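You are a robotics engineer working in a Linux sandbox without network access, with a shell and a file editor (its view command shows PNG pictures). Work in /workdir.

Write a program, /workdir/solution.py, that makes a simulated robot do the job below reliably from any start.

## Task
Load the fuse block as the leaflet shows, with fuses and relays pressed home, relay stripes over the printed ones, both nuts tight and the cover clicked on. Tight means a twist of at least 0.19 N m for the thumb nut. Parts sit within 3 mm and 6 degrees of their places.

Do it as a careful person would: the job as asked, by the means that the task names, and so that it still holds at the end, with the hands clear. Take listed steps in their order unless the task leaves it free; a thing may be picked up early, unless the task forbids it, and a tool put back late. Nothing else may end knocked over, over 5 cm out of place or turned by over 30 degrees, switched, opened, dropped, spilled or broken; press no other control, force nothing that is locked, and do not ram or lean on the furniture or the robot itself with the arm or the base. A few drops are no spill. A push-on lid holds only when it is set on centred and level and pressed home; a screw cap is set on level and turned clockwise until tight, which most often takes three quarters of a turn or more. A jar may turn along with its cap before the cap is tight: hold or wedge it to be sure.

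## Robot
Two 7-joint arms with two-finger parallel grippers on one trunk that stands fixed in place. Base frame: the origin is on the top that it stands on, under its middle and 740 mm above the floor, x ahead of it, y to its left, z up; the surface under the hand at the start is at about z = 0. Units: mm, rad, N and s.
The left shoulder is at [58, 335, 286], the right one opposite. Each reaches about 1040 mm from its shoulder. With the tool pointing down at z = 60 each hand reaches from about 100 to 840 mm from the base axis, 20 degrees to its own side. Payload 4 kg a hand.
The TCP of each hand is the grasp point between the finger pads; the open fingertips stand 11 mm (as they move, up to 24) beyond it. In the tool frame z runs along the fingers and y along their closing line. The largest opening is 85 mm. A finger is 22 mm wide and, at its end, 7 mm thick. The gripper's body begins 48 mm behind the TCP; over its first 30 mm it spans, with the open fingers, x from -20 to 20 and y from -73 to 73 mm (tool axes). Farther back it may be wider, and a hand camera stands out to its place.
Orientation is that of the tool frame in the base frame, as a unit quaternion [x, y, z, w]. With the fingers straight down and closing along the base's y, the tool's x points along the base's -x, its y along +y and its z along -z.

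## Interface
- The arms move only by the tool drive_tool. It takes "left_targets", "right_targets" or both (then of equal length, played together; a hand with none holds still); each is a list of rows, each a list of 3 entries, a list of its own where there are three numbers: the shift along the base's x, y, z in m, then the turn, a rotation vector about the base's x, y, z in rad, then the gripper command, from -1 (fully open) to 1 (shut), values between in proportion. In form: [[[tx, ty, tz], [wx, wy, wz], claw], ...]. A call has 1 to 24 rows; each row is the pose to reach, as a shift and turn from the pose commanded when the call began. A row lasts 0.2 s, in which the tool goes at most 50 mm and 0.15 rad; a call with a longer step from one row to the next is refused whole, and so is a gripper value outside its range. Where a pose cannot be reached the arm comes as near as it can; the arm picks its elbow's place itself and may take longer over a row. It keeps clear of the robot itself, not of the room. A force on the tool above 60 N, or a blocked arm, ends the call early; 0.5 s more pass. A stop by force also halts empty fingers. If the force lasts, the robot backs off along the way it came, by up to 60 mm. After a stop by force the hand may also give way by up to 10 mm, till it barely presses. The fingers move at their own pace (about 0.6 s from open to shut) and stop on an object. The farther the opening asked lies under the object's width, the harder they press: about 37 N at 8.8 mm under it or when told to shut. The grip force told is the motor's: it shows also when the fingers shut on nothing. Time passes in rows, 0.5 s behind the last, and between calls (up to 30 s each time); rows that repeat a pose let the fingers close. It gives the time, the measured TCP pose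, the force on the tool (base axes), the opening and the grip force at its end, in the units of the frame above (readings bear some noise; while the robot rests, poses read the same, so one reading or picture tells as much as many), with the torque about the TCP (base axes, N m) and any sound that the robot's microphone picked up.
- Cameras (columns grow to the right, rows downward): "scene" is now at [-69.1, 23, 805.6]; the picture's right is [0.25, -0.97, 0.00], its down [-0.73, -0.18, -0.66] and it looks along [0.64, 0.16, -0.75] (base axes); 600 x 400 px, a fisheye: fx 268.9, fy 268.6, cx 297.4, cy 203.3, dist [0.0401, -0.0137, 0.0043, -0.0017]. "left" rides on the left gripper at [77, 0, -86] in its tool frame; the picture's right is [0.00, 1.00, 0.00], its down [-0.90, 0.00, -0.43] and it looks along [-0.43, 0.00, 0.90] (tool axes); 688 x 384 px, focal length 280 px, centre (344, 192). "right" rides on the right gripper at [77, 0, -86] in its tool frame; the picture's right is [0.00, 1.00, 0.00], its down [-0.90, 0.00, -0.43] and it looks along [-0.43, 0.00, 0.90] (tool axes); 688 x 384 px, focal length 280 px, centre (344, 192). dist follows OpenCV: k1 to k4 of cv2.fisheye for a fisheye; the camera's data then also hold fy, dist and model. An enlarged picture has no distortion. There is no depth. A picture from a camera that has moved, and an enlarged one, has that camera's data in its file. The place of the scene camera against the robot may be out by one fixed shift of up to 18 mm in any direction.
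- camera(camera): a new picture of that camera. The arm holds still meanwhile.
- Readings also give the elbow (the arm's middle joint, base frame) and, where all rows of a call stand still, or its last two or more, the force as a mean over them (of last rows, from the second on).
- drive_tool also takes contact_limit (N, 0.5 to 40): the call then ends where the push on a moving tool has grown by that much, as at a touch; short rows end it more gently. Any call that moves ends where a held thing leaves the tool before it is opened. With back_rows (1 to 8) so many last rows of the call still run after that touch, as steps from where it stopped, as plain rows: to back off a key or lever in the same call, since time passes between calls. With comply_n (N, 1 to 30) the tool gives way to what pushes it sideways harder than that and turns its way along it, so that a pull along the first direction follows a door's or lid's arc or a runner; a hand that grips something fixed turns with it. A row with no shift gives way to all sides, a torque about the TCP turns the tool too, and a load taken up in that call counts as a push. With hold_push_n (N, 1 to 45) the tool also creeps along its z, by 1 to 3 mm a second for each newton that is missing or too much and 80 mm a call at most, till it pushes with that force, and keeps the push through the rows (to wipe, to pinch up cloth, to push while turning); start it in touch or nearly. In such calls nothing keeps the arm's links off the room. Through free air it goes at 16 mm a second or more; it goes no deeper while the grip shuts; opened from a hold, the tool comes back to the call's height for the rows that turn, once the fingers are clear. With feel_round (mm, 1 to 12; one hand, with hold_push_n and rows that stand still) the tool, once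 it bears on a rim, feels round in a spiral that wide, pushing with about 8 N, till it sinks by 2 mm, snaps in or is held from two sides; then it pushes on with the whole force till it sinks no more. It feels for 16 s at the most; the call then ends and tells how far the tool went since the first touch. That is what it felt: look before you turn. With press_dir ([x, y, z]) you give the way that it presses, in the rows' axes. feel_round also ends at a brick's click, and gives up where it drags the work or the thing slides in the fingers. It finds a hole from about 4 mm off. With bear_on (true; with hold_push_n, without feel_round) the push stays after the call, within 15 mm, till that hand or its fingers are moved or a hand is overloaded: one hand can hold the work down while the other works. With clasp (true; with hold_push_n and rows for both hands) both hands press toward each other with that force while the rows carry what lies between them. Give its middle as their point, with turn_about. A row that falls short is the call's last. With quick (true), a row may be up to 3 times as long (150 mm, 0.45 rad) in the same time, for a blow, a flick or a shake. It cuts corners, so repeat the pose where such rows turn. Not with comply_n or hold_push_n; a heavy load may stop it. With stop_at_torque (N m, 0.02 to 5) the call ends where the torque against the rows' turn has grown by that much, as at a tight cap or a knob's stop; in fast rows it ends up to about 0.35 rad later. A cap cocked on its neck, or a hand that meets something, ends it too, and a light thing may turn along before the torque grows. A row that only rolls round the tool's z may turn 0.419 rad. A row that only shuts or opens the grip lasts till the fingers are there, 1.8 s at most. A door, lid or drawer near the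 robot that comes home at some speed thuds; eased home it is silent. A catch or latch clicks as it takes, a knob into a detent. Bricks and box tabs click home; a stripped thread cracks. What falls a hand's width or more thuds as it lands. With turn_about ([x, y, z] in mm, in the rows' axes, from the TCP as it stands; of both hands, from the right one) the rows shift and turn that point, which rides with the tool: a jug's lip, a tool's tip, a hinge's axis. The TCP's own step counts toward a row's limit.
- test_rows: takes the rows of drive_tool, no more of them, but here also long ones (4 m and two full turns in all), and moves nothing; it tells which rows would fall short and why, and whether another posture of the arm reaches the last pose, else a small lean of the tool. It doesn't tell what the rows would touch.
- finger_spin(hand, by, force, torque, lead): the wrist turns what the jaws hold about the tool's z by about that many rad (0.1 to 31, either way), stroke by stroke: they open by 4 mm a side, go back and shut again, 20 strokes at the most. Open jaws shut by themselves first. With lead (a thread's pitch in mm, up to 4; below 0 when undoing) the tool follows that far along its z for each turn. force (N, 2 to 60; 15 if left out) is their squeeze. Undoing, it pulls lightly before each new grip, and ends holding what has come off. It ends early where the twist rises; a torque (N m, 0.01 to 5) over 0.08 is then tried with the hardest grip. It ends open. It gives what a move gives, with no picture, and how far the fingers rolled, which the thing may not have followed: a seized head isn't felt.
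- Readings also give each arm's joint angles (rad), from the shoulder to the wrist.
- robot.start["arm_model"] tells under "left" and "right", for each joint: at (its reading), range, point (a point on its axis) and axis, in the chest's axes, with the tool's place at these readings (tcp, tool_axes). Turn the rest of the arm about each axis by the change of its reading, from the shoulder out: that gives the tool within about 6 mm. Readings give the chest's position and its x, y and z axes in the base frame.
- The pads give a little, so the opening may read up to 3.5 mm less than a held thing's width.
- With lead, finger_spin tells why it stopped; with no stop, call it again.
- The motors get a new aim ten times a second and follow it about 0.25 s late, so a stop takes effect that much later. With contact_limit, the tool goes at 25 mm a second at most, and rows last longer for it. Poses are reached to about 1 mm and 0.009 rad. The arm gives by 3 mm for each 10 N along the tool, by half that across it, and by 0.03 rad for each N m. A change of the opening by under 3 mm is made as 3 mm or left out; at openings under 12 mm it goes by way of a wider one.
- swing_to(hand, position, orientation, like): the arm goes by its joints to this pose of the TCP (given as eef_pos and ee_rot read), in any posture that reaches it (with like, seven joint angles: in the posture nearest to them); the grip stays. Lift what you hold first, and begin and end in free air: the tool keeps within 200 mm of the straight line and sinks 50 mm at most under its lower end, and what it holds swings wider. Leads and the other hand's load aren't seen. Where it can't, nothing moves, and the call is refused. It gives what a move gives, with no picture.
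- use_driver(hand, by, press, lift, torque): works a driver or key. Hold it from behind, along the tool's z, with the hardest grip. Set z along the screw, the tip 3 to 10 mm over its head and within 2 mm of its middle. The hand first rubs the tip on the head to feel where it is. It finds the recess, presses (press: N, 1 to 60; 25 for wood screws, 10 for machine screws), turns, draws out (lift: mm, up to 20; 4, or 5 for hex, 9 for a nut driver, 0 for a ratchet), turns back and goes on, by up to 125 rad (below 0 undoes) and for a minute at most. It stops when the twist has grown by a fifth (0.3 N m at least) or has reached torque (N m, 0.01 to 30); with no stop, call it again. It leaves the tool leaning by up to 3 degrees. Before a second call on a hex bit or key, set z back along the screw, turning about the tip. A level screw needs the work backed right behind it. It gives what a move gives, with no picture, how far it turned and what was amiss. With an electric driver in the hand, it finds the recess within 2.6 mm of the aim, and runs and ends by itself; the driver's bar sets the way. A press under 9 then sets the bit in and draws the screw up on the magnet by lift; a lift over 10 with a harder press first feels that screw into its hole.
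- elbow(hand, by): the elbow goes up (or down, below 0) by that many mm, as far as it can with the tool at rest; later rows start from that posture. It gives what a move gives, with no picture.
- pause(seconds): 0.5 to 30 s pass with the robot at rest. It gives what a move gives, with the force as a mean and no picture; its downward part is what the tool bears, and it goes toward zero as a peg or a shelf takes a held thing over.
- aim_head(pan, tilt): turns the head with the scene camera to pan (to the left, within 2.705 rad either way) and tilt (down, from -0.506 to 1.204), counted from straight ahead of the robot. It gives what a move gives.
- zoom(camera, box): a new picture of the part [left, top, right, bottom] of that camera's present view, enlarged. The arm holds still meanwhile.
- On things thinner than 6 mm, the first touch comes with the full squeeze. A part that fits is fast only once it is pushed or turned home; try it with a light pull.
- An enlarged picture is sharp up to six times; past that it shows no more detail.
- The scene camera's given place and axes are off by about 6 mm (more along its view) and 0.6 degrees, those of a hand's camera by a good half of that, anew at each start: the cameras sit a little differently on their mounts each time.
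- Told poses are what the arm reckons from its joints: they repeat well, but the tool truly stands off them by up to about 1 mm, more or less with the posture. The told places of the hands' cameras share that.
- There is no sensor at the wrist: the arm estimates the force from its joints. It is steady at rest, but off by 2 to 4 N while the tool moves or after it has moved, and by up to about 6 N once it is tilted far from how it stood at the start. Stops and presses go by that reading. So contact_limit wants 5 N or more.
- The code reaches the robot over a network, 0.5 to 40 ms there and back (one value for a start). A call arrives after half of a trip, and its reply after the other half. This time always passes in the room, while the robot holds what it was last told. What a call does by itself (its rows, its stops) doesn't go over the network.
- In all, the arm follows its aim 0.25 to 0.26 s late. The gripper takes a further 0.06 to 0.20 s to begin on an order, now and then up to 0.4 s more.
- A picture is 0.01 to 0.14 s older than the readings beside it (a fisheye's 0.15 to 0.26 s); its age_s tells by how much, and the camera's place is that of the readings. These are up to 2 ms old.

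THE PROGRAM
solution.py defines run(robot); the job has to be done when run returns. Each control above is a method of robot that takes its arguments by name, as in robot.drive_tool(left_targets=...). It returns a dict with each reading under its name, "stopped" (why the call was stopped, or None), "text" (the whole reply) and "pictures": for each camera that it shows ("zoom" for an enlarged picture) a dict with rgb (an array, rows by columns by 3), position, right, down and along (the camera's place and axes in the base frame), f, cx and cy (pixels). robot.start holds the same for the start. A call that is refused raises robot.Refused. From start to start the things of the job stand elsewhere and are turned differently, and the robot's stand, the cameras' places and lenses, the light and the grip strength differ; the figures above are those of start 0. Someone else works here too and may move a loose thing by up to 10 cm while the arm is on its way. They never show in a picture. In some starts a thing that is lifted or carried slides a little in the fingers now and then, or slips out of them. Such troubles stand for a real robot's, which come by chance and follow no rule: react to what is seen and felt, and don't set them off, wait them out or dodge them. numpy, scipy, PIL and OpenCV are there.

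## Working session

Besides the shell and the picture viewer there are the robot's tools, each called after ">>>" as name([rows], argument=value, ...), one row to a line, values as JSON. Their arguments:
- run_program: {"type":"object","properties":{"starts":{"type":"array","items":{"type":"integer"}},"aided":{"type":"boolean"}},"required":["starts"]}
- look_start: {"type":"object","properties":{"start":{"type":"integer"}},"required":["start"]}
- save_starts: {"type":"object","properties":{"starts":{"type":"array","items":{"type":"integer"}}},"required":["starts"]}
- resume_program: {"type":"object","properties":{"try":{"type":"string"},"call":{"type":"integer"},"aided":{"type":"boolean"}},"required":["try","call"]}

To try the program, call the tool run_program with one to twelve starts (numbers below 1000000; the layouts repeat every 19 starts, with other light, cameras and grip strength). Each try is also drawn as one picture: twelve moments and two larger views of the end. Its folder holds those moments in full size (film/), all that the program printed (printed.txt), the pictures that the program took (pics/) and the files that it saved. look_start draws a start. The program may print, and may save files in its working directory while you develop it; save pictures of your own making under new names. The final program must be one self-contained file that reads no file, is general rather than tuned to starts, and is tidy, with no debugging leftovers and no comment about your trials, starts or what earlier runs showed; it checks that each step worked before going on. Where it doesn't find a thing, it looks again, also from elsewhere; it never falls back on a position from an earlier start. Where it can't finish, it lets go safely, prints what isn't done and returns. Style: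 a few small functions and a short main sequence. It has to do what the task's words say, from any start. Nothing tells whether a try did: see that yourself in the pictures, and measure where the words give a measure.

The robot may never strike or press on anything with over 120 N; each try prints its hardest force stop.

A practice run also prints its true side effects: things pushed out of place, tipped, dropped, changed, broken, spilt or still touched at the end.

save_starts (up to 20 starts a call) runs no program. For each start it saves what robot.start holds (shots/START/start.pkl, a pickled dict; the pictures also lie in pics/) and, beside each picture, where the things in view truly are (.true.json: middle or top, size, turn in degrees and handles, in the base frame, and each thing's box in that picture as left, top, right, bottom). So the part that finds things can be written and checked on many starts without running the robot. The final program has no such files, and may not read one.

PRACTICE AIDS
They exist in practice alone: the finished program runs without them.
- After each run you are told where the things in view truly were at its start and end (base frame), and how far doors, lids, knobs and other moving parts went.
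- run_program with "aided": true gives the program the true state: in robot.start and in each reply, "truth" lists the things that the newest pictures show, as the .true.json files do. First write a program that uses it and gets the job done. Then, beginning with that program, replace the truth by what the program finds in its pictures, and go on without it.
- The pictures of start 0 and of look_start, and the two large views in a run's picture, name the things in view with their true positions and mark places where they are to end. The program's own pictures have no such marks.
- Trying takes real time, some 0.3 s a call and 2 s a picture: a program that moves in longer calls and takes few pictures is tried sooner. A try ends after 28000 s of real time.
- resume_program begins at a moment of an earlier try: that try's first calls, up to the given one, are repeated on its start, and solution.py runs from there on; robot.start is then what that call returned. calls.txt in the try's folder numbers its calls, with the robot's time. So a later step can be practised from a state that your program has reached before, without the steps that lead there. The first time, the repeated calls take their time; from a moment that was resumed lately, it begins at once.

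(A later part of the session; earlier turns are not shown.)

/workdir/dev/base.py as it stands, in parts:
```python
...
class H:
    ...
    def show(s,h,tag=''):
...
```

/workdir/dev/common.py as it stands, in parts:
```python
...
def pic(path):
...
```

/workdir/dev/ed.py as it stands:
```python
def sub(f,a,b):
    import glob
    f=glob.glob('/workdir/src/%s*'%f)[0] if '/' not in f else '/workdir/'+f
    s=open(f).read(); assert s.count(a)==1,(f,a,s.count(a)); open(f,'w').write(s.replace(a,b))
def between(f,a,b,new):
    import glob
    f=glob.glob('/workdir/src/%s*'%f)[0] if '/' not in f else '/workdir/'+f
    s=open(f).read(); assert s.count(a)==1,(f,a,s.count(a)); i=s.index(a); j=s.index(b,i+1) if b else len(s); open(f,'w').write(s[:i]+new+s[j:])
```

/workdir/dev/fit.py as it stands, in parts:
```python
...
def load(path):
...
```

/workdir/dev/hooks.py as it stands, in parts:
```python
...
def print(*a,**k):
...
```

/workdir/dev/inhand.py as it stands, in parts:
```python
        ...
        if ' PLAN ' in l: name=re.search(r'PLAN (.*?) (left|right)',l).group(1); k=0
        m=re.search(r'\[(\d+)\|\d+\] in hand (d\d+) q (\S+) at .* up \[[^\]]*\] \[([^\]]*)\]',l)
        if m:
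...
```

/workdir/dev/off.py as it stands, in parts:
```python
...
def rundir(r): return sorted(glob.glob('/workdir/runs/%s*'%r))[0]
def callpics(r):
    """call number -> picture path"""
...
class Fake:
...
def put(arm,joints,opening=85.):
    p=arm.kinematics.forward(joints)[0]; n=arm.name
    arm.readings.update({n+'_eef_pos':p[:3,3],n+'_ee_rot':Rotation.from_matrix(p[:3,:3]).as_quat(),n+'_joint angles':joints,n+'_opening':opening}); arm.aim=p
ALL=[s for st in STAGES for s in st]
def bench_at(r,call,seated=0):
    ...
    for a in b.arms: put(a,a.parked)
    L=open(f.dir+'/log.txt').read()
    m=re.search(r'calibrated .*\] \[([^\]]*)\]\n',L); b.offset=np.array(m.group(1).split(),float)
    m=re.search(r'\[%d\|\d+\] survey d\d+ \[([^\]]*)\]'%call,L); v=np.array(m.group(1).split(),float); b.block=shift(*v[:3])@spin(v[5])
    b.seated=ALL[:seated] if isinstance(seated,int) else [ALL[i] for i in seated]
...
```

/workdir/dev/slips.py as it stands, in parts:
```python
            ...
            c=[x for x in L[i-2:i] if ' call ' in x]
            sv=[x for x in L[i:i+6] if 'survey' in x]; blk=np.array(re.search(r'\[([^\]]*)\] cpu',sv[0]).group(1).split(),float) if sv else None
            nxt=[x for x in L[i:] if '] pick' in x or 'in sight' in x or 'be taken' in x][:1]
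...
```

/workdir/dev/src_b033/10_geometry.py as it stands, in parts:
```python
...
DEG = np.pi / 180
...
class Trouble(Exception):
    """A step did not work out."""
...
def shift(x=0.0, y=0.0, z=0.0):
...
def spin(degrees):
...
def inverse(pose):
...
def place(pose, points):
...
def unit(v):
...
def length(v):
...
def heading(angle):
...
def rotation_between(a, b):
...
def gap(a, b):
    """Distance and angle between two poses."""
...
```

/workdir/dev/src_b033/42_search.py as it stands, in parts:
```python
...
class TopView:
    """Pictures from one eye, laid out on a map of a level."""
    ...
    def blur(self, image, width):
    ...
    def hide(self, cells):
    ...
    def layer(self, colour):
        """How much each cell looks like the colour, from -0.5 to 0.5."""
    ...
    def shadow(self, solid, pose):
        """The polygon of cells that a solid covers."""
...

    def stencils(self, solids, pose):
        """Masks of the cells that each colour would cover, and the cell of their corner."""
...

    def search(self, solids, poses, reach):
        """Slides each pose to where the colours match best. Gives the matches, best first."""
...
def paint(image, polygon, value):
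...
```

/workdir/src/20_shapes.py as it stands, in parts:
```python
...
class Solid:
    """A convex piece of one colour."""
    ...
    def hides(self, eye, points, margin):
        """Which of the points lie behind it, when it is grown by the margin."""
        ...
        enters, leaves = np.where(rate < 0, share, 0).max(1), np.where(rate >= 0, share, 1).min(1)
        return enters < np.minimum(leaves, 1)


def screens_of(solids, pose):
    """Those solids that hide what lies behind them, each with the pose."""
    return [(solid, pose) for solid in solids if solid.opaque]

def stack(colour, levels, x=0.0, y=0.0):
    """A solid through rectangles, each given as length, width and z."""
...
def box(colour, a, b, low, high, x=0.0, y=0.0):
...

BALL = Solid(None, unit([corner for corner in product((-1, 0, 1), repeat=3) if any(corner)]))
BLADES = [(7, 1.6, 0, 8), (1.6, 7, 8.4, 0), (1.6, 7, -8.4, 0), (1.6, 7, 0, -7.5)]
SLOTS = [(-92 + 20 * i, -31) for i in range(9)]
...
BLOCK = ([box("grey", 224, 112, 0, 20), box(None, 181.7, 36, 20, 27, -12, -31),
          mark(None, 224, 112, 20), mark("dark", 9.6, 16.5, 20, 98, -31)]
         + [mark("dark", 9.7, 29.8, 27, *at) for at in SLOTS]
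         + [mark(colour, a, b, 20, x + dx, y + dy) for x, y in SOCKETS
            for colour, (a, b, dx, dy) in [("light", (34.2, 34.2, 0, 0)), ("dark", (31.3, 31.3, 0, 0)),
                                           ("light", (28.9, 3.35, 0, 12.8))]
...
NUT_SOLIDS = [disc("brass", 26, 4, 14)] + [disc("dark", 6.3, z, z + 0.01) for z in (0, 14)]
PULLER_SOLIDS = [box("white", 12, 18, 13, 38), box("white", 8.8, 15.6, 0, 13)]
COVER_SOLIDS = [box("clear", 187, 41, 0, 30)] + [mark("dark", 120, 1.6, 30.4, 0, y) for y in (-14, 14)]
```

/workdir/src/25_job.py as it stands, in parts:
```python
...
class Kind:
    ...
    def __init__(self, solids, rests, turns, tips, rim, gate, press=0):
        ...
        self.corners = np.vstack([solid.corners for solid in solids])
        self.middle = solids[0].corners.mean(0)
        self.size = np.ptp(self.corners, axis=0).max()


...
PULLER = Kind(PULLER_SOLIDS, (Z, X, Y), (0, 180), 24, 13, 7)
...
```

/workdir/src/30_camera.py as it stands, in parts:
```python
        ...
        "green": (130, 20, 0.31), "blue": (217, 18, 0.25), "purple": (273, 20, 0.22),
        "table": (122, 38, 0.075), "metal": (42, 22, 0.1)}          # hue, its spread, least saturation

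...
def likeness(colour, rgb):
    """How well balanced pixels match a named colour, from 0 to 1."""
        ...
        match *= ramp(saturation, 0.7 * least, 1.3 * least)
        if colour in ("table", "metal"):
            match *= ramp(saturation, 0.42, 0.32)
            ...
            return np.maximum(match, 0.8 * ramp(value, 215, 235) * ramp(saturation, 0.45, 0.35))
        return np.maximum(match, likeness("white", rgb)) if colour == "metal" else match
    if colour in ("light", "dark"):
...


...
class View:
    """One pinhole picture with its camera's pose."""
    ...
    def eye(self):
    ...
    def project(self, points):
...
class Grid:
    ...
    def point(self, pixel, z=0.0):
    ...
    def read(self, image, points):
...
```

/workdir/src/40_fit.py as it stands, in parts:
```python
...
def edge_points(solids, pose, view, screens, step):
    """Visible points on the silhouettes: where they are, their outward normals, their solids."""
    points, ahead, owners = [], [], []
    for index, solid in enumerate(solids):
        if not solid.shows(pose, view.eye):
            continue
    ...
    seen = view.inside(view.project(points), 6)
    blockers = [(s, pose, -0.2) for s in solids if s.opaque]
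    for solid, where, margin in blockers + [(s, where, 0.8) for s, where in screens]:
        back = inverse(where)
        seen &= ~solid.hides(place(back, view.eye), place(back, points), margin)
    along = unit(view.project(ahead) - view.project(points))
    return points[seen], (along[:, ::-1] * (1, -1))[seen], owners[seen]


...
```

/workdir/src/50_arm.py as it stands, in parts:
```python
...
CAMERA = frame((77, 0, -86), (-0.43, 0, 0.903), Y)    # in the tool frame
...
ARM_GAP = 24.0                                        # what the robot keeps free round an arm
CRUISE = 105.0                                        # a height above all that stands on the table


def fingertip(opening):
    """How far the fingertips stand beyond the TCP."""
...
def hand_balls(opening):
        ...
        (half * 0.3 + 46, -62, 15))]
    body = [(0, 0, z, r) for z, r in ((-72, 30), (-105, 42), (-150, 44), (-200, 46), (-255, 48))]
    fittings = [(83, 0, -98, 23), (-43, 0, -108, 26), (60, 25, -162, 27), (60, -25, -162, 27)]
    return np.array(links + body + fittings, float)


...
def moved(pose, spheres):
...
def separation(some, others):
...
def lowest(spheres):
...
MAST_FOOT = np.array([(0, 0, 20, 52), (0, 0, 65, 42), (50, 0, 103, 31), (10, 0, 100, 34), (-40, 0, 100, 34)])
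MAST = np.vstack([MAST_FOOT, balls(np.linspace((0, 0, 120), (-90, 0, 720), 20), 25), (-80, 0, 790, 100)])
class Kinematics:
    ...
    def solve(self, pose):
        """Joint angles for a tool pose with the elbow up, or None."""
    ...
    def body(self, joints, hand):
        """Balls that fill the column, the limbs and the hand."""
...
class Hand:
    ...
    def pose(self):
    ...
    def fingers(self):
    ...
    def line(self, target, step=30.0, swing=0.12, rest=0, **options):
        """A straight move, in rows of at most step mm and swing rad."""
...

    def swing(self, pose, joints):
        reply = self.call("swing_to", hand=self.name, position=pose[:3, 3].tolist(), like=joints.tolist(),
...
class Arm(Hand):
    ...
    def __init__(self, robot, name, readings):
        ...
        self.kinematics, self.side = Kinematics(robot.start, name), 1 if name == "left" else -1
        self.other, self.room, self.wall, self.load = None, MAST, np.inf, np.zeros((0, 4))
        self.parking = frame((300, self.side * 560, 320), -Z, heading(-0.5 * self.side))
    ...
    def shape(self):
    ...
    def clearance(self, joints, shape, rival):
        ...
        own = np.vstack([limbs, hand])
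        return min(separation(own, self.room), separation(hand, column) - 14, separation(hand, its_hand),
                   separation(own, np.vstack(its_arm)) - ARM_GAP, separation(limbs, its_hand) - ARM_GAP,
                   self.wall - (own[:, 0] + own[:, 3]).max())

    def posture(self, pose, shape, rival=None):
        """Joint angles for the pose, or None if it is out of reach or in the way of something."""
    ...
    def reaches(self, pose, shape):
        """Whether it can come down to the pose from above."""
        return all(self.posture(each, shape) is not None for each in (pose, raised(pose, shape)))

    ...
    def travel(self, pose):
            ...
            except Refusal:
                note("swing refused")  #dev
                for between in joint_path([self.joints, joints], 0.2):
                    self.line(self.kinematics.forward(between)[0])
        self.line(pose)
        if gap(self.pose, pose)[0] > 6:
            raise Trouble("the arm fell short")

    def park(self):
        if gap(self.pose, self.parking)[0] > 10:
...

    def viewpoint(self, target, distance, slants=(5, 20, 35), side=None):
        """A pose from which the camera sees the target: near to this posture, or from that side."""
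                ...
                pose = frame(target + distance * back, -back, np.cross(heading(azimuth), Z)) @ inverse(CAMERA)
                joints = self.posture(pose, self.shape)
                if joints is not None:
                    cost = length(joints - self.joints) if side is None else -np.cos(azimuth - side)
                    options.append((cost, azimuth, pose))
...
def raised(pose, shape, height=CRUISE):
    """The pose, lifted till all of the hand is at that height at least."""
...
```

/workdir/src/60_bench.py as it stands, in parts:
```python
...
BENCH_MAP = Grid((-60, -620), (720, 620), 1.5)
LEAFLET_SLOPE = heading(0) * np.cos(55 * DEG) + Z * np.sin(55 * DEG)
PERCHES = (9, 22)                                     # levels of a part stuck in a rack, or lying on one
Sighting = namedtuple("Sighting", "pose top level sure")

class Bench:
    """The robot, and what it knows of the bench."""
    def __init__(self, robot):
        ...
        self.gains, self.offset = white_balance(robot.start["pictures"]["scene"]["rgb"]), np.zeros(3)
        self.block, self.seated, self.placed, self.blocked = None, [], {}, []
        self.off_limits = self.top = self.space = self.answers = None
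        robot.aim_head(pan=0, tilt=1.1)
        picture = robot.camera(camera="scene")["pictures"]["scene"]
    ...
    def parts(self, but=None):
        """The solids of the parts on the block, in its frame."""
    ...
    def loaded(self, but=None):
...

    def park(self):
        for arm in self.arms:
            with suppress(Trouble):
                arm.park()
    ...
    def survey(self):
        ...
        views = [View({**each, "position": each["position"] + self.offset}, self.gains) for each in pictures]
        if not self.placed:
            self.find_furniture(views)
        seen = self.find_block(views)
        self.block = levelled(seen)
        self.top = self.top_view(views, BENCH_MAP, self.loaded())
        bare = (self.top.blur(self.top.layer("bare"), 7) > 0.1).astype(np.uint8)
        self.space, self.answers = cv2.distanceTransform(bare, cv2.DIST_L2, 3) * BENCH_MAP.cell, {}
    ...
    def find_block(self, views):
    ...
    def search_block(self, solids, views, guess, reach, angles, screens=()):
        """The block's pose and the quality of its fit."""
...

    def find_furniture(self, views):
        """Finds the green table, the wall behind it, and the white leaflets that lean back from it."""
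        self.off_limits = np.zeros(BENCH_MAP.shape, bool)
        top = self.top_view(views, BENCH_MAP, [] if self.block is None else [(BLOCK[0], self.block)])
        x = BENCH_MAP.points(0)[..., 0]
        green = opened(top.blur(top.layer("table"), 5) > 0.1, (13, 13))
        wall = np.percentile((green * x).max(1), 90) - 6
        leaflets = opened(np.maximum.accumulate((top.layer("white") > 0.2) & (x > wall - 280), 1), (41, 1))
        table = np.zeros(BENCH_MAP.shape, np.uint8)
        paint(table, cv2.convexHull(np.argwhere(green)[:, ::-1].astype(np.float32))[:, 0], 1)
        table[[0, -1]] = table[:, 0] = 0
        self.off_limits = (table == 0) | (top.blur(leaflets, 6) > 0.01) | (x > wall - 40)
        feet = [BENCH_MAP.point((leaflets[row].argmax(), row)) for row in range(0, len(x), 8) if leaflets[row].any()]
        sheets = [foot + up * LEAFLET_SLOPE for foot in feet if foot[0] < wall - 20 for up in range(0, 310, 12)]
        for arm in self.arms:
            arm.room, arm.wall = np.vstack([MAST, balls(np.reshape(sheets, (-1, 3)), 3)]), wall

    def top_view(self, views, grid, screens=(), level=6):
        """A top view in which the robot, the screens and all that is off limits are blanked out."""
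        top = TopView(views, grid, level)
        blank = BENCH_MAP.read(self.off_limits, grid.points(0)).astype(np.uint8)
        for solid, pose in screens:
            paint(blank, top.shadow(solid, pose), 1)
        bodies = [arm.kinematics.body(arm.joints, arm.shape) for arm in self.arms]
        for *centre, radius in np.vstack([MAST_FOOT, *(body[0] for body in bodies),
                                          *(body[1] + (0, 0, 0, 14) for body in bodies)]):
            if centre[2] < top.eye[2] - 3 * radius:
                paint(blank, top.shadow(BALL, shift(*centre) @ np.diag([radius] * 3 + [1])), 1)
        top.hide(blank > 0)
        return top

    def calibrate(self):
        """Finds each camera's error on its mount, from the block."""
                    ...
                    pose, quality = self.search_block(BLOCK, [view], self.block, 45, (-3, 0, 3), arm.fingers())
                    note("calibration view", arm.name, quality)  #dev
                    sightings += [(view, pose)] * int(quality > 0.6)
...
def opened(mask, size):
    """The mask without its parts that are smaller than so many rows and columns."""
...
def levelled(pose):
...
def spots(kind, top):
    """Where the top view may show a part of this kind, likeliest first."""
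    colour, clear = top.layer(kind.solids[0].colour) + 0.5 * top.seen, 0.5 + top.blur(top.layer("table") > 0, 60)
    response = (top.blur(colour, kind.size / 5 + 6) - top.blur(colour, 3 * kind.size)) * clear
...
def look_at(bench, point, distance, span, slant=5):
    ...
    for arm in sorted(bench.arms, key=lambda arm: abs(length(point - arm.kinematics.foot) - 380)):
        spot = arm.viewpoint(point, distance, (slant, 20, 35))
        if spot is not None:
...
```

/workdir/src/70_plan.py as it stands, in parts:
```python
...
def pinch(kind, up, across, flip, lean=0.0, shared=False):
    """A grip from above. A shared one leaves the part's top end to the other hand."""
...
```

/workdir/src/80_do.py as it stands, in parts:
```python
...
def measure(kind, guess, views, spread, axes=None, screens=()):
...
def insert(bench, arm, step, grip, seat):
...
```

View /workdir/pics/m.png

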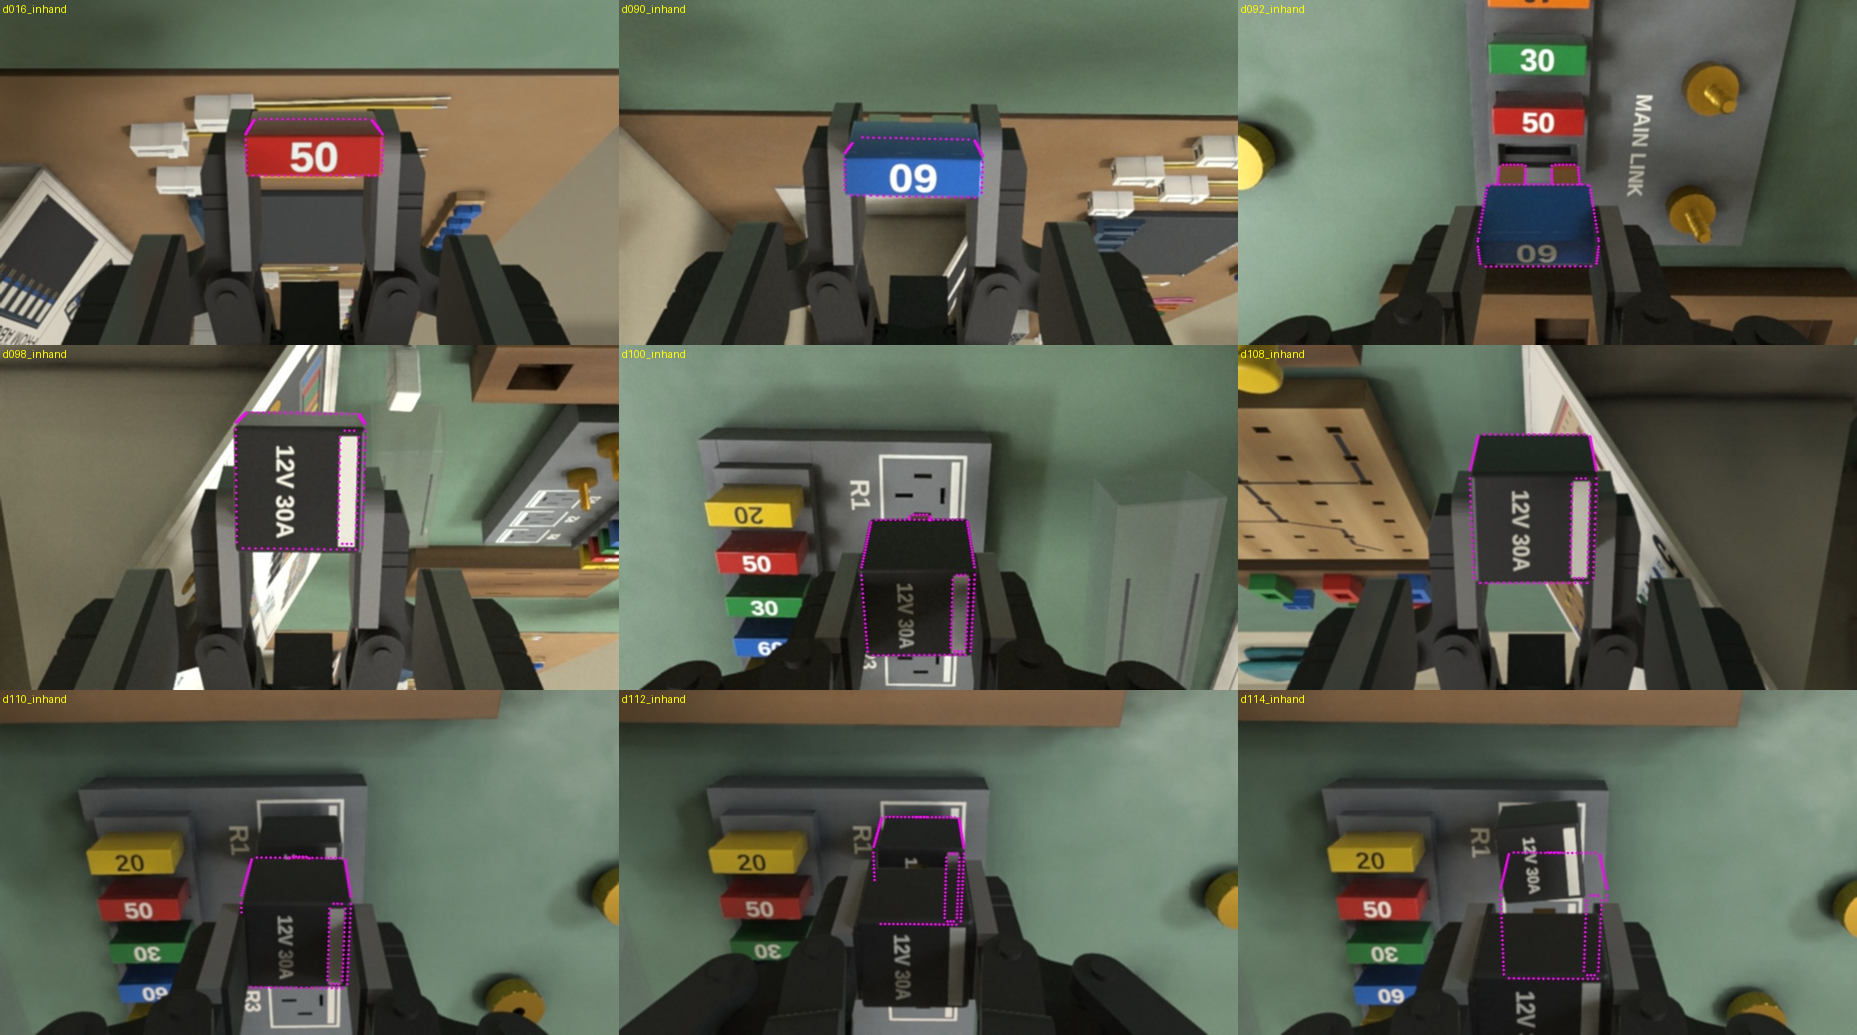

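```bash
cd /workdir; cp -r src dev/src_b041; cat >> dev/off.py <<'E'
def put_tool(arm,tool,opening):
    j=arm.kinematics.solve(tool); n=arm.name
    if j is not None: arm.readings[n+'_joint angles']=j
    arm.readings.update({n+'_eef_pos':tool[:3,3],n+'_ee_rot':Rotation.from_matrix(tool[:3,:3]).as_quat(),n+'_opening':opening}); arm.aim=tool
class Run:
    """A finished try: its log, its pictures by log call number, its calibrated bench."""
    def __init__(s,r):
        s.r=r; s.dir=rundir(r); s.L=open(s.dir+'/log.txt').read().splitlines(); s.P=callpics(r)
        s.refused=[s.num(l) for l in s.L if 'swing refused' in l]
        s.surveys=[s.num(l) for l in s.L if '] survey' in l]
        s.f=Fake(r); b=s.b=Bench(s.f); b.park=lambda:None
        b.offset=np.array(re.search(r'calibrated .*\] \[([^\]]*)\]\n','\n'.join(s.L)).group(1).split(),float)
        s.survey(s.surveys[1]); c=s.dir+'/corr.pkl'
        if not os.path.exists(c):
            out={}
            for arm in b.arms:
                S=[]
                for l in s.L:
                    if 'calibration view '+arm.name in l:
                        v=s.view(s.num(l),arm); pose,q=b.search_block(BLOCK,[v],b.block,45,(-3,0,3),arm.fingers()); S+=[(v,pose)]*int(q>0.6)
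                out[arm.name]=calibrate(S)[0]
            pickle.dump(out,open(c,'wb'))
        for arm in b.arms: arm.correction=pickle.load(open(c,'rb'))[arm.name]
    def num(s,l): return int(re.match(r'\[(\d+)\|',l).group(1))
    def call(s,c): c-=sum(x<=c for x in s.refused); return max(k for k in s.P if k<=c)
    def survey(s,c,placed=0):
        b=s.b; l=[l for l in s.L if '] survey' in l and s.num(l)<=c][-1]
        v=np.array(re.search(r'\[([^\]]*)\] cpu',l).group(1).split(),float); b.block=shift(*v[:3])@spin(v[5])
        for a in b.arms: put(a,a.parked)
        b.placed={st:None for st in (ALL[:placed] if isinstance(placed,int) else [ALL[i] for i in placed])}
        k=s.call(s.num(l)); s.f.queue=[k-1,k]; b.survey(); return b
    def arm(s,c):
        tool=View(pic(s.P[s.call(c)])).told@inverse(CAMERA); return None
    def view(s,c,arm,opening=85.):
        v=View(pic(s.P[s.call(c)]),arm.gains,arm.correction); put(arm.other,arm.other.parked); put_tool(arm,v.told@inverse(CAMERA),opening); return v
def overlay(view,solids,pose,screens=(),text=''):
    im=np.clip(view.rgb,0,255).astype(np.uint8)
    try:
        for a in view.project(edge_points(solids,pose,view,screens,1.5)[0]): cv2.circle(im,tuple((a*16).astype(int).tolist()),14,(255,0,255),-1,cv2.LINE_AA,4)
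    except ValueError: pass
    cv2.putText(im,text,(5,22),0,0.7,(255,255,0),2); return im
def sheet(ims,cols,scale=1.,out='/workdir/pics/m.png'):
    ims=[cv2.resize(np.ascontiguousarray(i),None,fx=scale,fy=scale,interpolation=cv2.INTER_AREA) for i in ims]
    h,w=max(i.shape[0] for i in ims),max(i.shape[1] for i in ims); W=np.zeros((h*((len(ims)+cols-1)//cols),w*cols,3),np.uint8)
    for k,i in enumerate(ims): W[k//cols*h:k//cols*h+i.shape[0],k%cols*w:k%cols*w+i.shape[1]]=i
    cv2.imwrite(out,W[...,::-1])
E
cat dev/common.py; cat runs/041_start47/pics/$(ls runs/041_start47/pics | grep json | sed -n 30p)
cat > dev/t29.py <<'E'
import sys; sys.path.insert(0,'/workdir/dev')
from off import *
_n=note; note=lambda *a:None
import off; off.note=note; off.note_fit=lambda *a,**k:None
ims=[]
for d in sorted(glob.glob('/workdir/runs/041*')):
    R=Run(os.path.basename(d)); name=''
    for i,l in enumerate(R.L):
        if ' PLAN ' in l: name,side=re.search(r'PLAN (.*?) (left|right)',l).groups(); k=0; lie=False
        if '] pick' in l: lie='up [0. 0. 1.]' not in l
        if name=='fuse puller' and 'in hand' in l and 'block' in R.L[i-1] and k==0 and not lie:
            k=1; arm=R.b.arms[side=='right']; v=R.view(R.num(l),arm,16.5); out=[]
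            for col in ('white','metal'):
                for s_ in PULLER.solids: s_.colour=col
                grip=pinch(PULLER,Z,Y,1); guess=arm.pose@inverse(grip.tool)
                p0,q0=measure(PULLER,guess,[v],(2.5,1.5,.8,.7,70/38,.7),arm.pose,arm.fingers())
                try: p=in_hand(PULLER,arm.pose,grip,[v],arm.fingers(),0.8)
                except Trouble: p=guess
                e=inverse(guess)@p; out.append('%s q0 %.2f %s -> %s %.1f'%(col,q0,(inverse(guess)@p0)[:3,3].round(1),e[:3,3].round(1),np.degrees(rotation_between(np.eye(4),e))[1]))
            print(d[-7:],R.num(l),*out); c=v.project(place(guess,PULLER.middle)).astype(int); ims.append(overlay(v,PULLER.solids,p,arm.fingers())[max(0,c[1]-110):c[1]+90,max(0,c[0]-100):c[0]+100])
sheet(ims,7,1.3)
E
python3 dev/t29.py
```

```text
import glob, json, sys, os, time
import numpy as np, cv2
np.set_printoptions(precision=2, suppress=True, linewidth=200)
def source(upto=99,dev=False):
    s=''.join(open(f).read() for f in sorted(glob.glob('/workdir/src/*.py')) if int(os.path.basename(f)[:2])<=upto)
    return s if dev else ''.join(l for l in s.splitlines(True) if not l.rstrip().endswith('#dev'))
def pic(path):
    d=json.load(open(path[:-4]+'.json')); d['rgb']=cv2.imread(path)[:,:,::-1].copy(); return d
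def save(path,im): cv2.imwrite(path,np.clip(im,0,255).astype(np.uint8)[:,:,::-1])
def tile(ims,cols):
    h=max(i.shape[0] for i in ims); w=max(i.shape[1] for i in ims); W=np.zeros((h*((len(ims)+cols-1)//cols),w*cols,3),np.uint8)
    for j,i in enumerate(ims): W[(j//cols)*h:(j//cols)*h+i.shape[0],(j%cols)*w:(j%cols)*w+i.shape[1]]=np.clip(i,0,255)
    return W
DATA=sorted(glob.glob('/workdir/runs/011_*')+glob.glob('/workdir/runs/012_*'))
{"position": [-85.9, 0.0, 784.7], "right": [0.0013, -1.0, 0.0], "down": [-0.8907, -0.0011, -0.4546], "along": [0.4546, 0.0006, -0.8907], "f": 701.4, "cx": 28.5, "cy": 253.8, "age_s": 0.23}start38 1910 white q0 0.45 [-0.7  0.2  0.5] -> [-0.7  0.2  0.5] -2.0 metal q0 0.54 [-0.7  0.1  0.5] -> [-0.7  0.1  0.5] -2.0
start39 1547 white q0 0.63 [-0.1 -0.2 -0.1] -> [-0.1 -0.2 -0.1] 1.7 metal q0 0.58 [-0.1 -0.2 -0.1] -> [-0.1 -0.2 -0.1] 1.7
start40 4716 white q0 0.41 [ 0.2 -0.3  0. ] -> [ 0.2 -0.3  0. ] 0.0 metal q0 0.59 [-1.2 -0.2 -0.1] -> [-1.2 -0.2 -0.1] 2.2
start41 1567 white q0 0.63 [-0.8 -0.1  0.3] -> [-1.  -0.2 -0.2] -1.1 metal q0 0.45 [ 1.7 -0.4 -0. ] -> [-1.  -0.2 -0.1] -1.2
start42 1615 white q0 0.40 [-0.5  0.   0. ] -> [ 9.5 -0.7  1.1] -15.3 metal q0 0.49 [-0.4  0.   0.2] -> [-0.6 -0.1 -0.1] -1.3
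start44 1501 white q0 0.35 [ 0.3 -0.2  0. ] -> [ 0.3 -0.2  0. ] 0.1 metal q0 0.62 [-1.2  0.  -0. ] -> [-1.4 -0.  -0.4] 0.0
start45 1741 white q0 0.43 [ 0.7  0.1 -0. ] -> [ 0.7  0.1 -0. ] -0.1 metal q0 0.54 [-0.1  0.2 -0.1] -> [-0.1  0.2 -0.1] 1.3
start46 1764 white q0 0.31 [-2.4  0.2  0.2] -> [-13.1   0.9   1. ] 16.0 metal q0 0.70 [ 0.6 -0.3 -0.2] -> [ 0.6 -0.3 -0.2] 2.2
start47 2767 white q0 0.37 [ 0.2 -0.6  0.2] -> [-14.2  -0.8   1. ] 13.3 metal q0 0.48 [ 0.1 -0.6  0. ] -> [-2.7 -0.2 -0.2] 0.2
start47 2931 white q0 0.50 [-1.3  0.2  0.1] -> [-18.6   1.    1.6] 16.1 metal q0 0.47 [-1.3  0.1  0. ] -> [-1.3  0.1  0. ] 1.5
start50 1549 white q0 0.66 [-1.4 -0.1 -0.2] -> [-1.4 -0.1 -0.2] 2.3 metal q0 0.66 [-1.4 -0.1 -0.2] -> [-1.4 -0.1 -0.2] 2.4
start51 1644 white q0 0.54 [ 2.  -0.5  0.3] -> [ 2.  -0.5  0.3] -1.8 metal q0 0.56 [-0.5 -0.3 -0.1] -> [-0.5 -0.3 -0.1] 1.9
start53 1552 white q0 0.66 [-0.3 -0.2  0.5] -> [-0.4 -0.2  0.2] -3.1 metal q0 0.65 [-0.2 -0.3  0.6] -> [-0.2 -0.3  0.6] -2.7
```

View /workdir/pics/m.png

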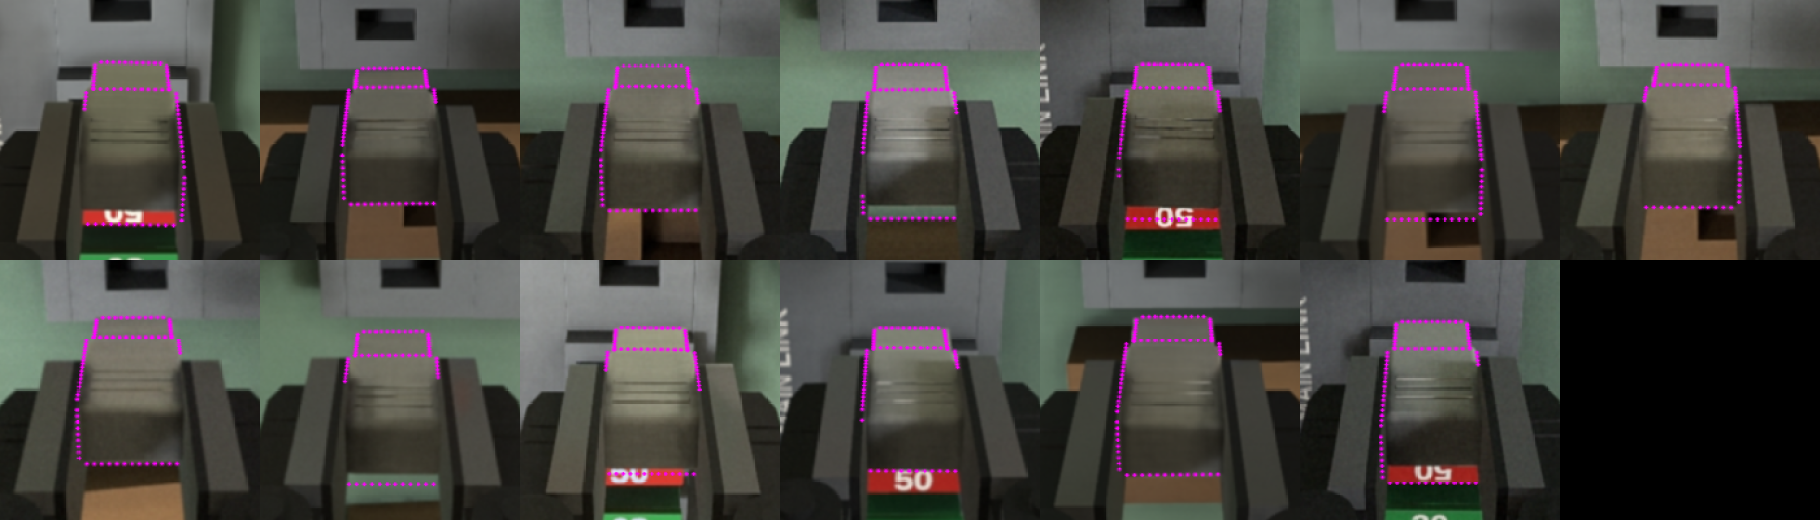

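```bash
cd /workdir; cat > /tmp/e.py <<'E'
from ed import *
sub('30','''"table": (122, 38, 0.075), "metal": (42, 22, 0.1)}          # hue, its spread, least saturation''','''"table": (122, 38, 0.075), "metal": (42, 22, 0.1), "ivory": (55, 33, 0.07)}    # hue, spread, least saturation''')
sub('30','''if colour in ("table", "metal"):''','''if colour in ("table", "metal", "ivory"):''')
sub('30','''likeness("white", rgb)) if colour == "metal" else match''','''likeness("white", rgb)) if colour in ("metal", "ivory") else match''')
sub('20','''PULLER_SOLIDS = [box("white", 12, 18, 13, 38), box("white", 8.8, 15.6, 0, 13)]''','''PULLER_SOLIDS = [stack("ivory", [(12, 18, 13), (12, 18, 36), (9, 15, 38)]), box("ivory", 8.8, 15.6, 0, 13)]''')
E
PYTHONPATH=dev python3 /tmp/e.py
cat > dev/t29.py <<'E'
import sys; sys.path.insert(0,'/workdir/dev')
from off import *
import off; off.note=lambda *a:None; off.note_fit=lambda *a,**k:None
cases=[]
for d in sorted(glob.glob('/workdir/runs/041*')):
    R=Run(os.path.basename(d)); name=''
    for i,l in enumerate(R.L):
        if ' PLAN ' in l: name,side=re.search(r'PLAN (.*?) (left|right)',l).groups(); k=0; lie=False
        if '] pick' in l: lie='up [0. 0. 1.]' not in l
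        if name=='fuse puller' and 'in hand' in l and 'block' in R.L[i-1] and k==0 and not lie:
            k=1; arm=R.b.arms[side=='right']; v=R.view(R.num(l),arm,16.5); cases.append((v,arm.pose,arm.fingers()))
grip=pinch(PULLER,Z,Y,1)
for tag,head in (('box',[(12,18,13),(12,18,38)]),('b1',[(12,18,13),(12,18,37),(10,16,38)]),('b2',[(12,18,13),(12,18,36),(9,15,38)]),('b3',[(12,18,13),(12,18,35),(7,14,38)]),('thin',[(11,18,13),(11,18,36),(8,15,38)]),('short',[(12,18,13),(12,18,34),(9,15,36)])):
    PULLER.solids=[stack('ivory',head),box('ivory',8.8,15.6,0,13)]; ims=[]; T=[]
    for v,tool,fi in cases:
        guess=tool@inverse(grip.tool); p0,q0=measure(PULLER,guess,[v],(2.5,1.5,.8,.7,70/38,.7),tool,fi); p=in_hand(PULLER,tool,grip,[v],fi,0.8); e=inverse(guess)@p
        T.append((q0,*e[:3,3],np.degrees(rotation_between(np.eye(4),e))[1])); c=v.project(place(guess,PULLER.middle)).astype(int); ims.append(overlay(v,PULLER.solids,p,fi)[max(0,c[1]-110):c[1]+90,max(0,c[0]-100):c[0]+100])
    T=np.array(T); print(tag,'mean',T.mean(0),'sd',T.std(0),'minq',T[:,0].min().round(2))
    if tag=='b2': sheet(ims,7,1.3)
E
python3 dev/t29.py
```

```text
box mean [ 0.55 -1.98 -0.06  0.04  1.58] sd [0.09 4.19 0.3  0.41 3.48] minq 0.41
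b1 mean [ 0.59 -0.89 -0.09 -0.13  1.25] sd [0.06 0.87 0.21 0.26 0.93] minq 0.49
b2 mean [ 0.6  -0.82 -0.11 -0.03  0.51] sd [0.06 0.85 0.19 0.24 0.83] minq 0.49
b3 mean [ 0.62 -0.63 -0.11  0.21 -1.03] sd [0.06 0.82 0.21 0.18 0.9 ] minq 0.53
thin mean [ 0.61 -0.68 -0.11  0.15 -0.22] sd [0.07 0.78 0.21 0.11 0.92] minq 0.49
short mean [ 0.59 -1.64 -0.1   0.43 -0.19] sd [0.1  4.09 0.24 0.3  5.07] minq 0.38
```

View /workdir/pics/m.png

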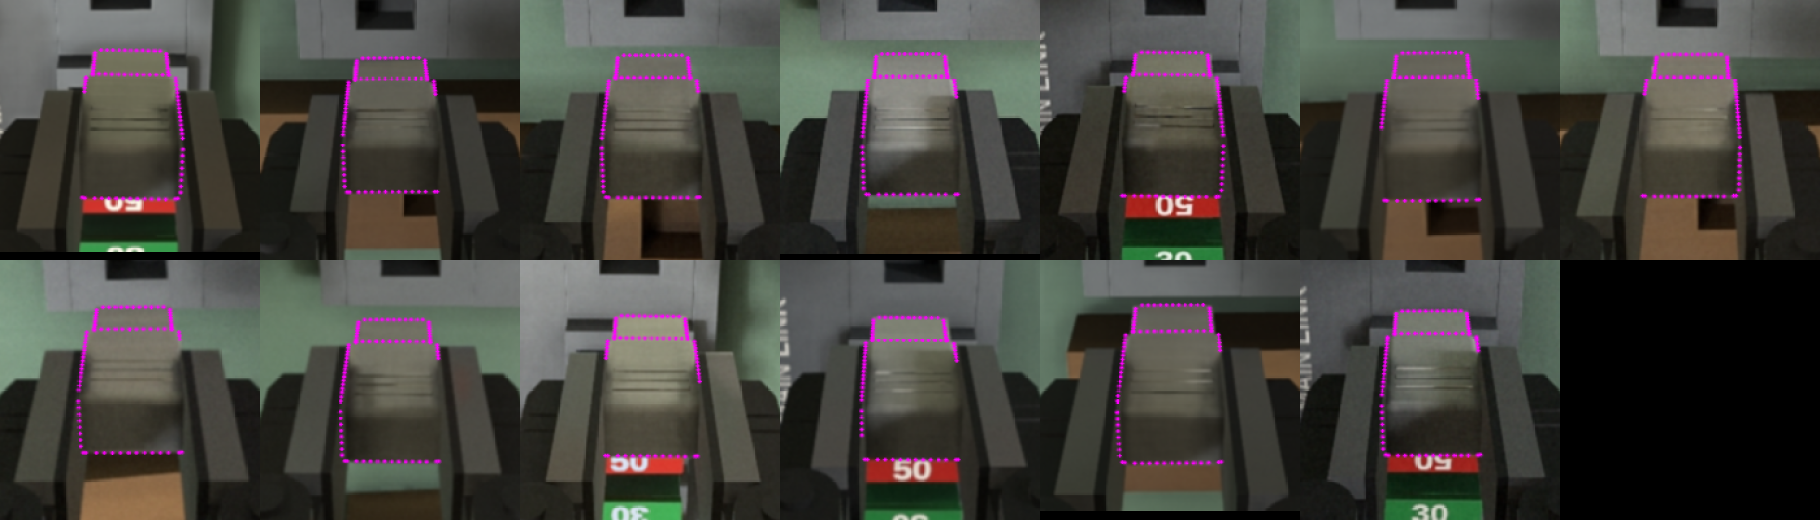

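```bash
cd /workdir; cat > /tmp/e.py <<'E'
from ed import *
# shapes
sub('20','''        return enters < np.minimum(leaves, 1)
''','''        return enters < np.minimum(leaves, 1)

    def distance(self, spheres):
        """How far the nearest of the balls is from it, at least."""
        return ((spheres[:, :3] @ self.planes[:, :3].T + self.planes[:, 3]).max(1) - spheres[:, 3]).min()
''')
sub('20','''BALL = Solid(None, unit([corner for corner in product((-1, 0, 1), repeat=3) if any(corner)]))
''','')
# edges on their own colour
sub('40','''    blockers = [(s, pose, -0.2) for s in solids if s.opaque]
    for solid, where, margin in blockers + [(s, where, 0.8) for s, where in screens]:
        back = inverse(where)
        seen &= ~solid.hides(place(back, view.eye), place(back, points), margin)
''','''    for solid, where in screens:
        seen &= ~solid.hides(place(inverse(where), view.eye), place(inverse(where), points), 0.8)
    eye, local = place(inverse(pose), view.eye), place(inverse(pose), points)
    for solid in solids:
        if solid.opaque:
            blends = np.array([each.colour == solid.colour and each is not solid for each in solids])[owners]
            seen &= ~solid.hides(eye, local + (local - eye) * blends[:, None], -0.2)
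''')
sub('40','''    """Visible points on the silhouettes: where they are, their outward normals, their solids."""''',
'''    """Visible points on the silhouettes: where they are, their outward normals, their solids.

    An edge in front of a solid of its own colour does not show.
    """''')
# masks
sub('42','''    def stencils(self''','''    def behind(self, spheres):
        """The cells that balls hide."""
        rays, ways = unit(self.grid.points(self.z) - self.eye), spheres[:, :3] - self.eye
        rims = np.sqrt(np.maximum(length(ways) ** 2 - spheres[:, 3] ** 2, 0))
        return (np.float32(rays) @ np.float32(ways.T) > np.float32(rims)).any(-1)

    def stencils(self''')
# arm
sub('50','''    body = [(0, 0, z, r) for z, r in ((-72, 30), (-105, 42), (-150, 44), (-200, 46), (-255, 48))]
    fittings = [(83, 0, -98, 23), (-43, 0, -108, 26), (60, 25, -162, 27), (60, -25, -162, 27)]
    return np.array(links + body + fittings, float)
''','''    return np.vstack([links, HAND_BODY])
''')
sub('50','''CRUISE = 105.0                                        # a height above all that stands on the table
''','''CRUISE = 105.0                                        # a height above all that stands on the table
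HAND_BODY = np.array([(0, 0, -72, 30), (0, 0, -105, 42), (0, 0, -150, 44), (0, 0, -200, 46), (0, 0, -255, 48),
                      (83, 0, -98, 23), (-43, 0, -108, 26), (60, 25, -162, 27), (60, -25, -162, 27)], float)
''')
sub('50','''self.other, self.room, self.wall, self.load = None, MAST, np.inf, np.zeros((0, 4))''','''self.other, self.room, self.load = None, [], np.zeros((0, 4))''')
sub('50','''        return min(separation(own, self.room), separation(hand, column) - 14, separation(hand, its_hand),
                   separation(own, np.vstack(its_arm)) - ARM_GAP, separation(limbs, its_hand) - ARM_GAP,
                   self.wall - (own[:, 0] + own[:, 3]).max())''','''        return min(separation(own, MAST), separation(hand, column) - 14, separation(hand, its_hand),
                   separation(own, np.vstack(its_arm)) - ARM_GAP, separation(limbs, its_hand) - ARM_GAP,
                   *(solid.distance(own) for solid in self.room))''')
sub('50','''        """Whether it can come down to the pose from above."""
        return all(self.posture(each, shape) is not None for each in (pose, raised(pose, shape)))''',
'''        """Whether it can come down to the pose from above, with only the fingers near the table."""
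        return lowest(moved(pose, HAND_BODY)) > 35 and all(
            self.posture(each, shape) is not None for each in (pose, raised(pose, shape)))''')
sub('50','''        self.line(pose)
        if gap(self.pose, pose)[0] > 6:
            raise Trouble("the arm fell short")

    def park''','''        self.go(pose)

    def park''')
sub('50','''    def swing(self''','''    def go(self, pose):
        """A straight move that has to arrive."""
        self.line(pose)
        if gap(self.pose, pose)[0] > 6:
            raise Trouble("the arm fell short")

    def swing(self''')
sub('50','''    def viewpoint(self, target, distance, slants=(5, 20, 35), side=None):''','''    def viewpoint(self, target, distance, slants, side=None):''')
sub('50','''                joints = self.posture(pose, self.shape)
                if joints is not None:
                    cost''','''                joints = self.posture(pose, self.shape + (0, 0, 0, 10))
                if joints is not None:
                    cost''')
# bench
sub('60','''LEAFLET_SLOPE = heading(0) * np.cos(55 * DEG) + Z * np.sin(55 * DEG)
PERCHES = (9, 22)                                     # levels of a part stuck in a rack, or lying on one
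''','''LEAFLET = np.array([178, 0, 254])                     # from a leaflet's foot to its top
PERCHES = (9, 22, 45)                                 # levels of a part stuck in a rack, lying on one, or on others
''')
sub('60','''        self.block, self.seated, self.placed, self.blocked = None, [], {}, []
        self.off_limits = self.top = self.space = self.answers = None
''','''        self.seated, self.placed, self.blocked, self.lost, self.room = [], {}, [], [], []
        self.block = self.off_limits = self.top = self.space = self.answers = None
''')
sub('60','''    def park(self):
        for arm in self.arms:
            with suppress''','''    def lookalikes(self, kind):
        """What there is on the block in the colour of this kind of part."""
        return screens_of([solid for solid in BLOCK + self.parts() if solid.colour == kind.colour], self.block)

    def park(self):
        for arm in self.arms:
            with suppress''')
sub('60','''        if not self.placed:
            self.find_furniture(views)
        seen = self.find_block(views)
        self.block = levelled(seen)
        self.top = self.top_view(views, BENCH_MAP, self.loaded())
''','''        self.find_furniture(views)
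        seen = self.find_block(views)
        self.block = levelled(seen)
        self.top = self.top_view(views, BENCH_MAP, self.loaded())
''')
between('60','''    def find_furniture(self''','''    def calibrate(self''','''    def find_furniture(self, views):
        """Finds the green table, the wall behind it, and the white leaflets that lean back to the wall."""
        self.off_limits, self.room = np.zeros(BENCH_MAP.shape, bool), []
        top, x = self.top_view(views, BENCH_MAP), BENCH_MAP.points(0)[..., 0]
        green = opened(top.blur(top.layer("table"), 5) > 0.1, (13, 13))
        edges = (green * x).max(1, keepdims=True)
        wall = np.percentile(edges, 90) - 6
        white = (top.layer("white") > 0.2) & (x > np.maximum(edges, wall - 280))
        leaflets = opened(np.maximum.accumulate(white, 1) & (x < wall), (41, 21))
        table = np.zeros(BENCH_MAP.shape, np.uint8)
        paint(table, cv2.convexHull(np.argwhere(green)[:, ::-1].astype(np.float32))[:, 0], 1)
        table[[0, -1]] = table[:, 0] = 0
        self.off_limits, self.room = (table == 0) | (x > wall - 40), [box(None, 200, 4000, -800, 2000, wall + 100)]
        for contour in cv2.findContours(leaflets.astype(np.uint8), cv2.RETR_EXTERNAL, cv2.CHAIN_APPROX_SIMPLE)[0]:
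            base = [BENCH_MAP.point(cell) + side * Y for cell in cv2.convexHull(contour)[:, 0] for side in (-12, 12)]
            self.room.append(Solid(None, [foot + up * LEAFLET for foot in base for up in (0, 1)]))
        for arm in self.arms:
            arm.room = self.room

    def top_view(self, views, grid, screens=(), level=6):
        """A top view in which the robot, the furniture and the screens are blanked out."""
        top, points = TopView(views, grid, level), grid.points(level)
        blank = BENCH_MAP.read(self.off_limits, points).astype(np.uint8)
        for solid, pose in screens:
            paint(blank, top.shadow(solid, pose), 1)
        for solid in self.room[1:]:
            blank |= solid.hides(top.eye, points.reshape(-1, 3), 3).reshape(grid.shape)
        columns, limbs, _ = zip(*(arm.kinematics.body(arm.joints, arm.shape) for arm in self.arms))
        top.hide((blank > 0) | top.behind(np.vstack([MAST_FOOT, *columns, np.vstack(limbs) + (0, 0, 0, 14)])))
        return top

''')
sub('60','''arm.viewpoint(point, distance, (slant, 20, 35))''','''arm.viewpoint(point, distance, (slant, 20, 35, 5, -20))''')
sub('60','''top.layer(kind.solids[0].colour)''','''top.layer(kind.colour)''')
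sub('25','''        self.middle = solids[0].corners.mean(0)
''','''        self.middle, self.colour = solids[0].corners.mean(0), solids[0].colour
''')
E
PYTHONPATH=dev python3 /tmp/e.py; cat dev/ed.py; grep -h "seated" runs/041_start{39,44,38}/log.txt | awk '{print $(NF-3)}' | tr '\n' ' '
```

```text
def sub(f,a,b):
    import glob
    f=glob.glob('/workdir/src/%s*'%f)[0] if '/' not in f else '/workdir/'+f
    s=open(f).read(); assert s.count(a)==1,(f,a,s.count(a)); open(f,'w').write(s.replace(a,b))
def between(f,a,b,new):
    import glob
    f=glob.glob('/workdir/src/%s*'%f)[0] if '/' not in f else '/workdir/'+f
    s=open(f).read(); assert s.count(a)==1,(f,a,s.count(a)); i=s.index(a); j=s.index(b,i+1) if b else len(s); open(f,'w').write(s[:i]+new+s[j:])
-0. 0. -0. -0. -0. -0. -0. 0. -0. 0. 0. 0. 0. 0. 0. 0. -0. 0. 0. 0. -4. 0. 0. 0. -0. -0. -0. 0. -0. 0. -0. 0. -0. 0. -6. -0. -0. -0. -0. -0. -0. 0. -0. 0. 0. 0. 0. -0. 0. 0. -0. -0. 0. 0. 0. 0. 0. 0. 0. 0. 0. -0. -0. -0. -0. 0. 0. 0. 0. 0. 0. 0. 0. 0. 0. -0. 0. -0. 0. 0. 0. -0. 0. 0. 0. -0. -0. -0. -0. -0. -0. -0. -0. -0. -0. -0. -0. -0. -0. -0. -0. -0. -0. 0. -0. 0. 0. 0. 0. 0. -0. -0. 
```

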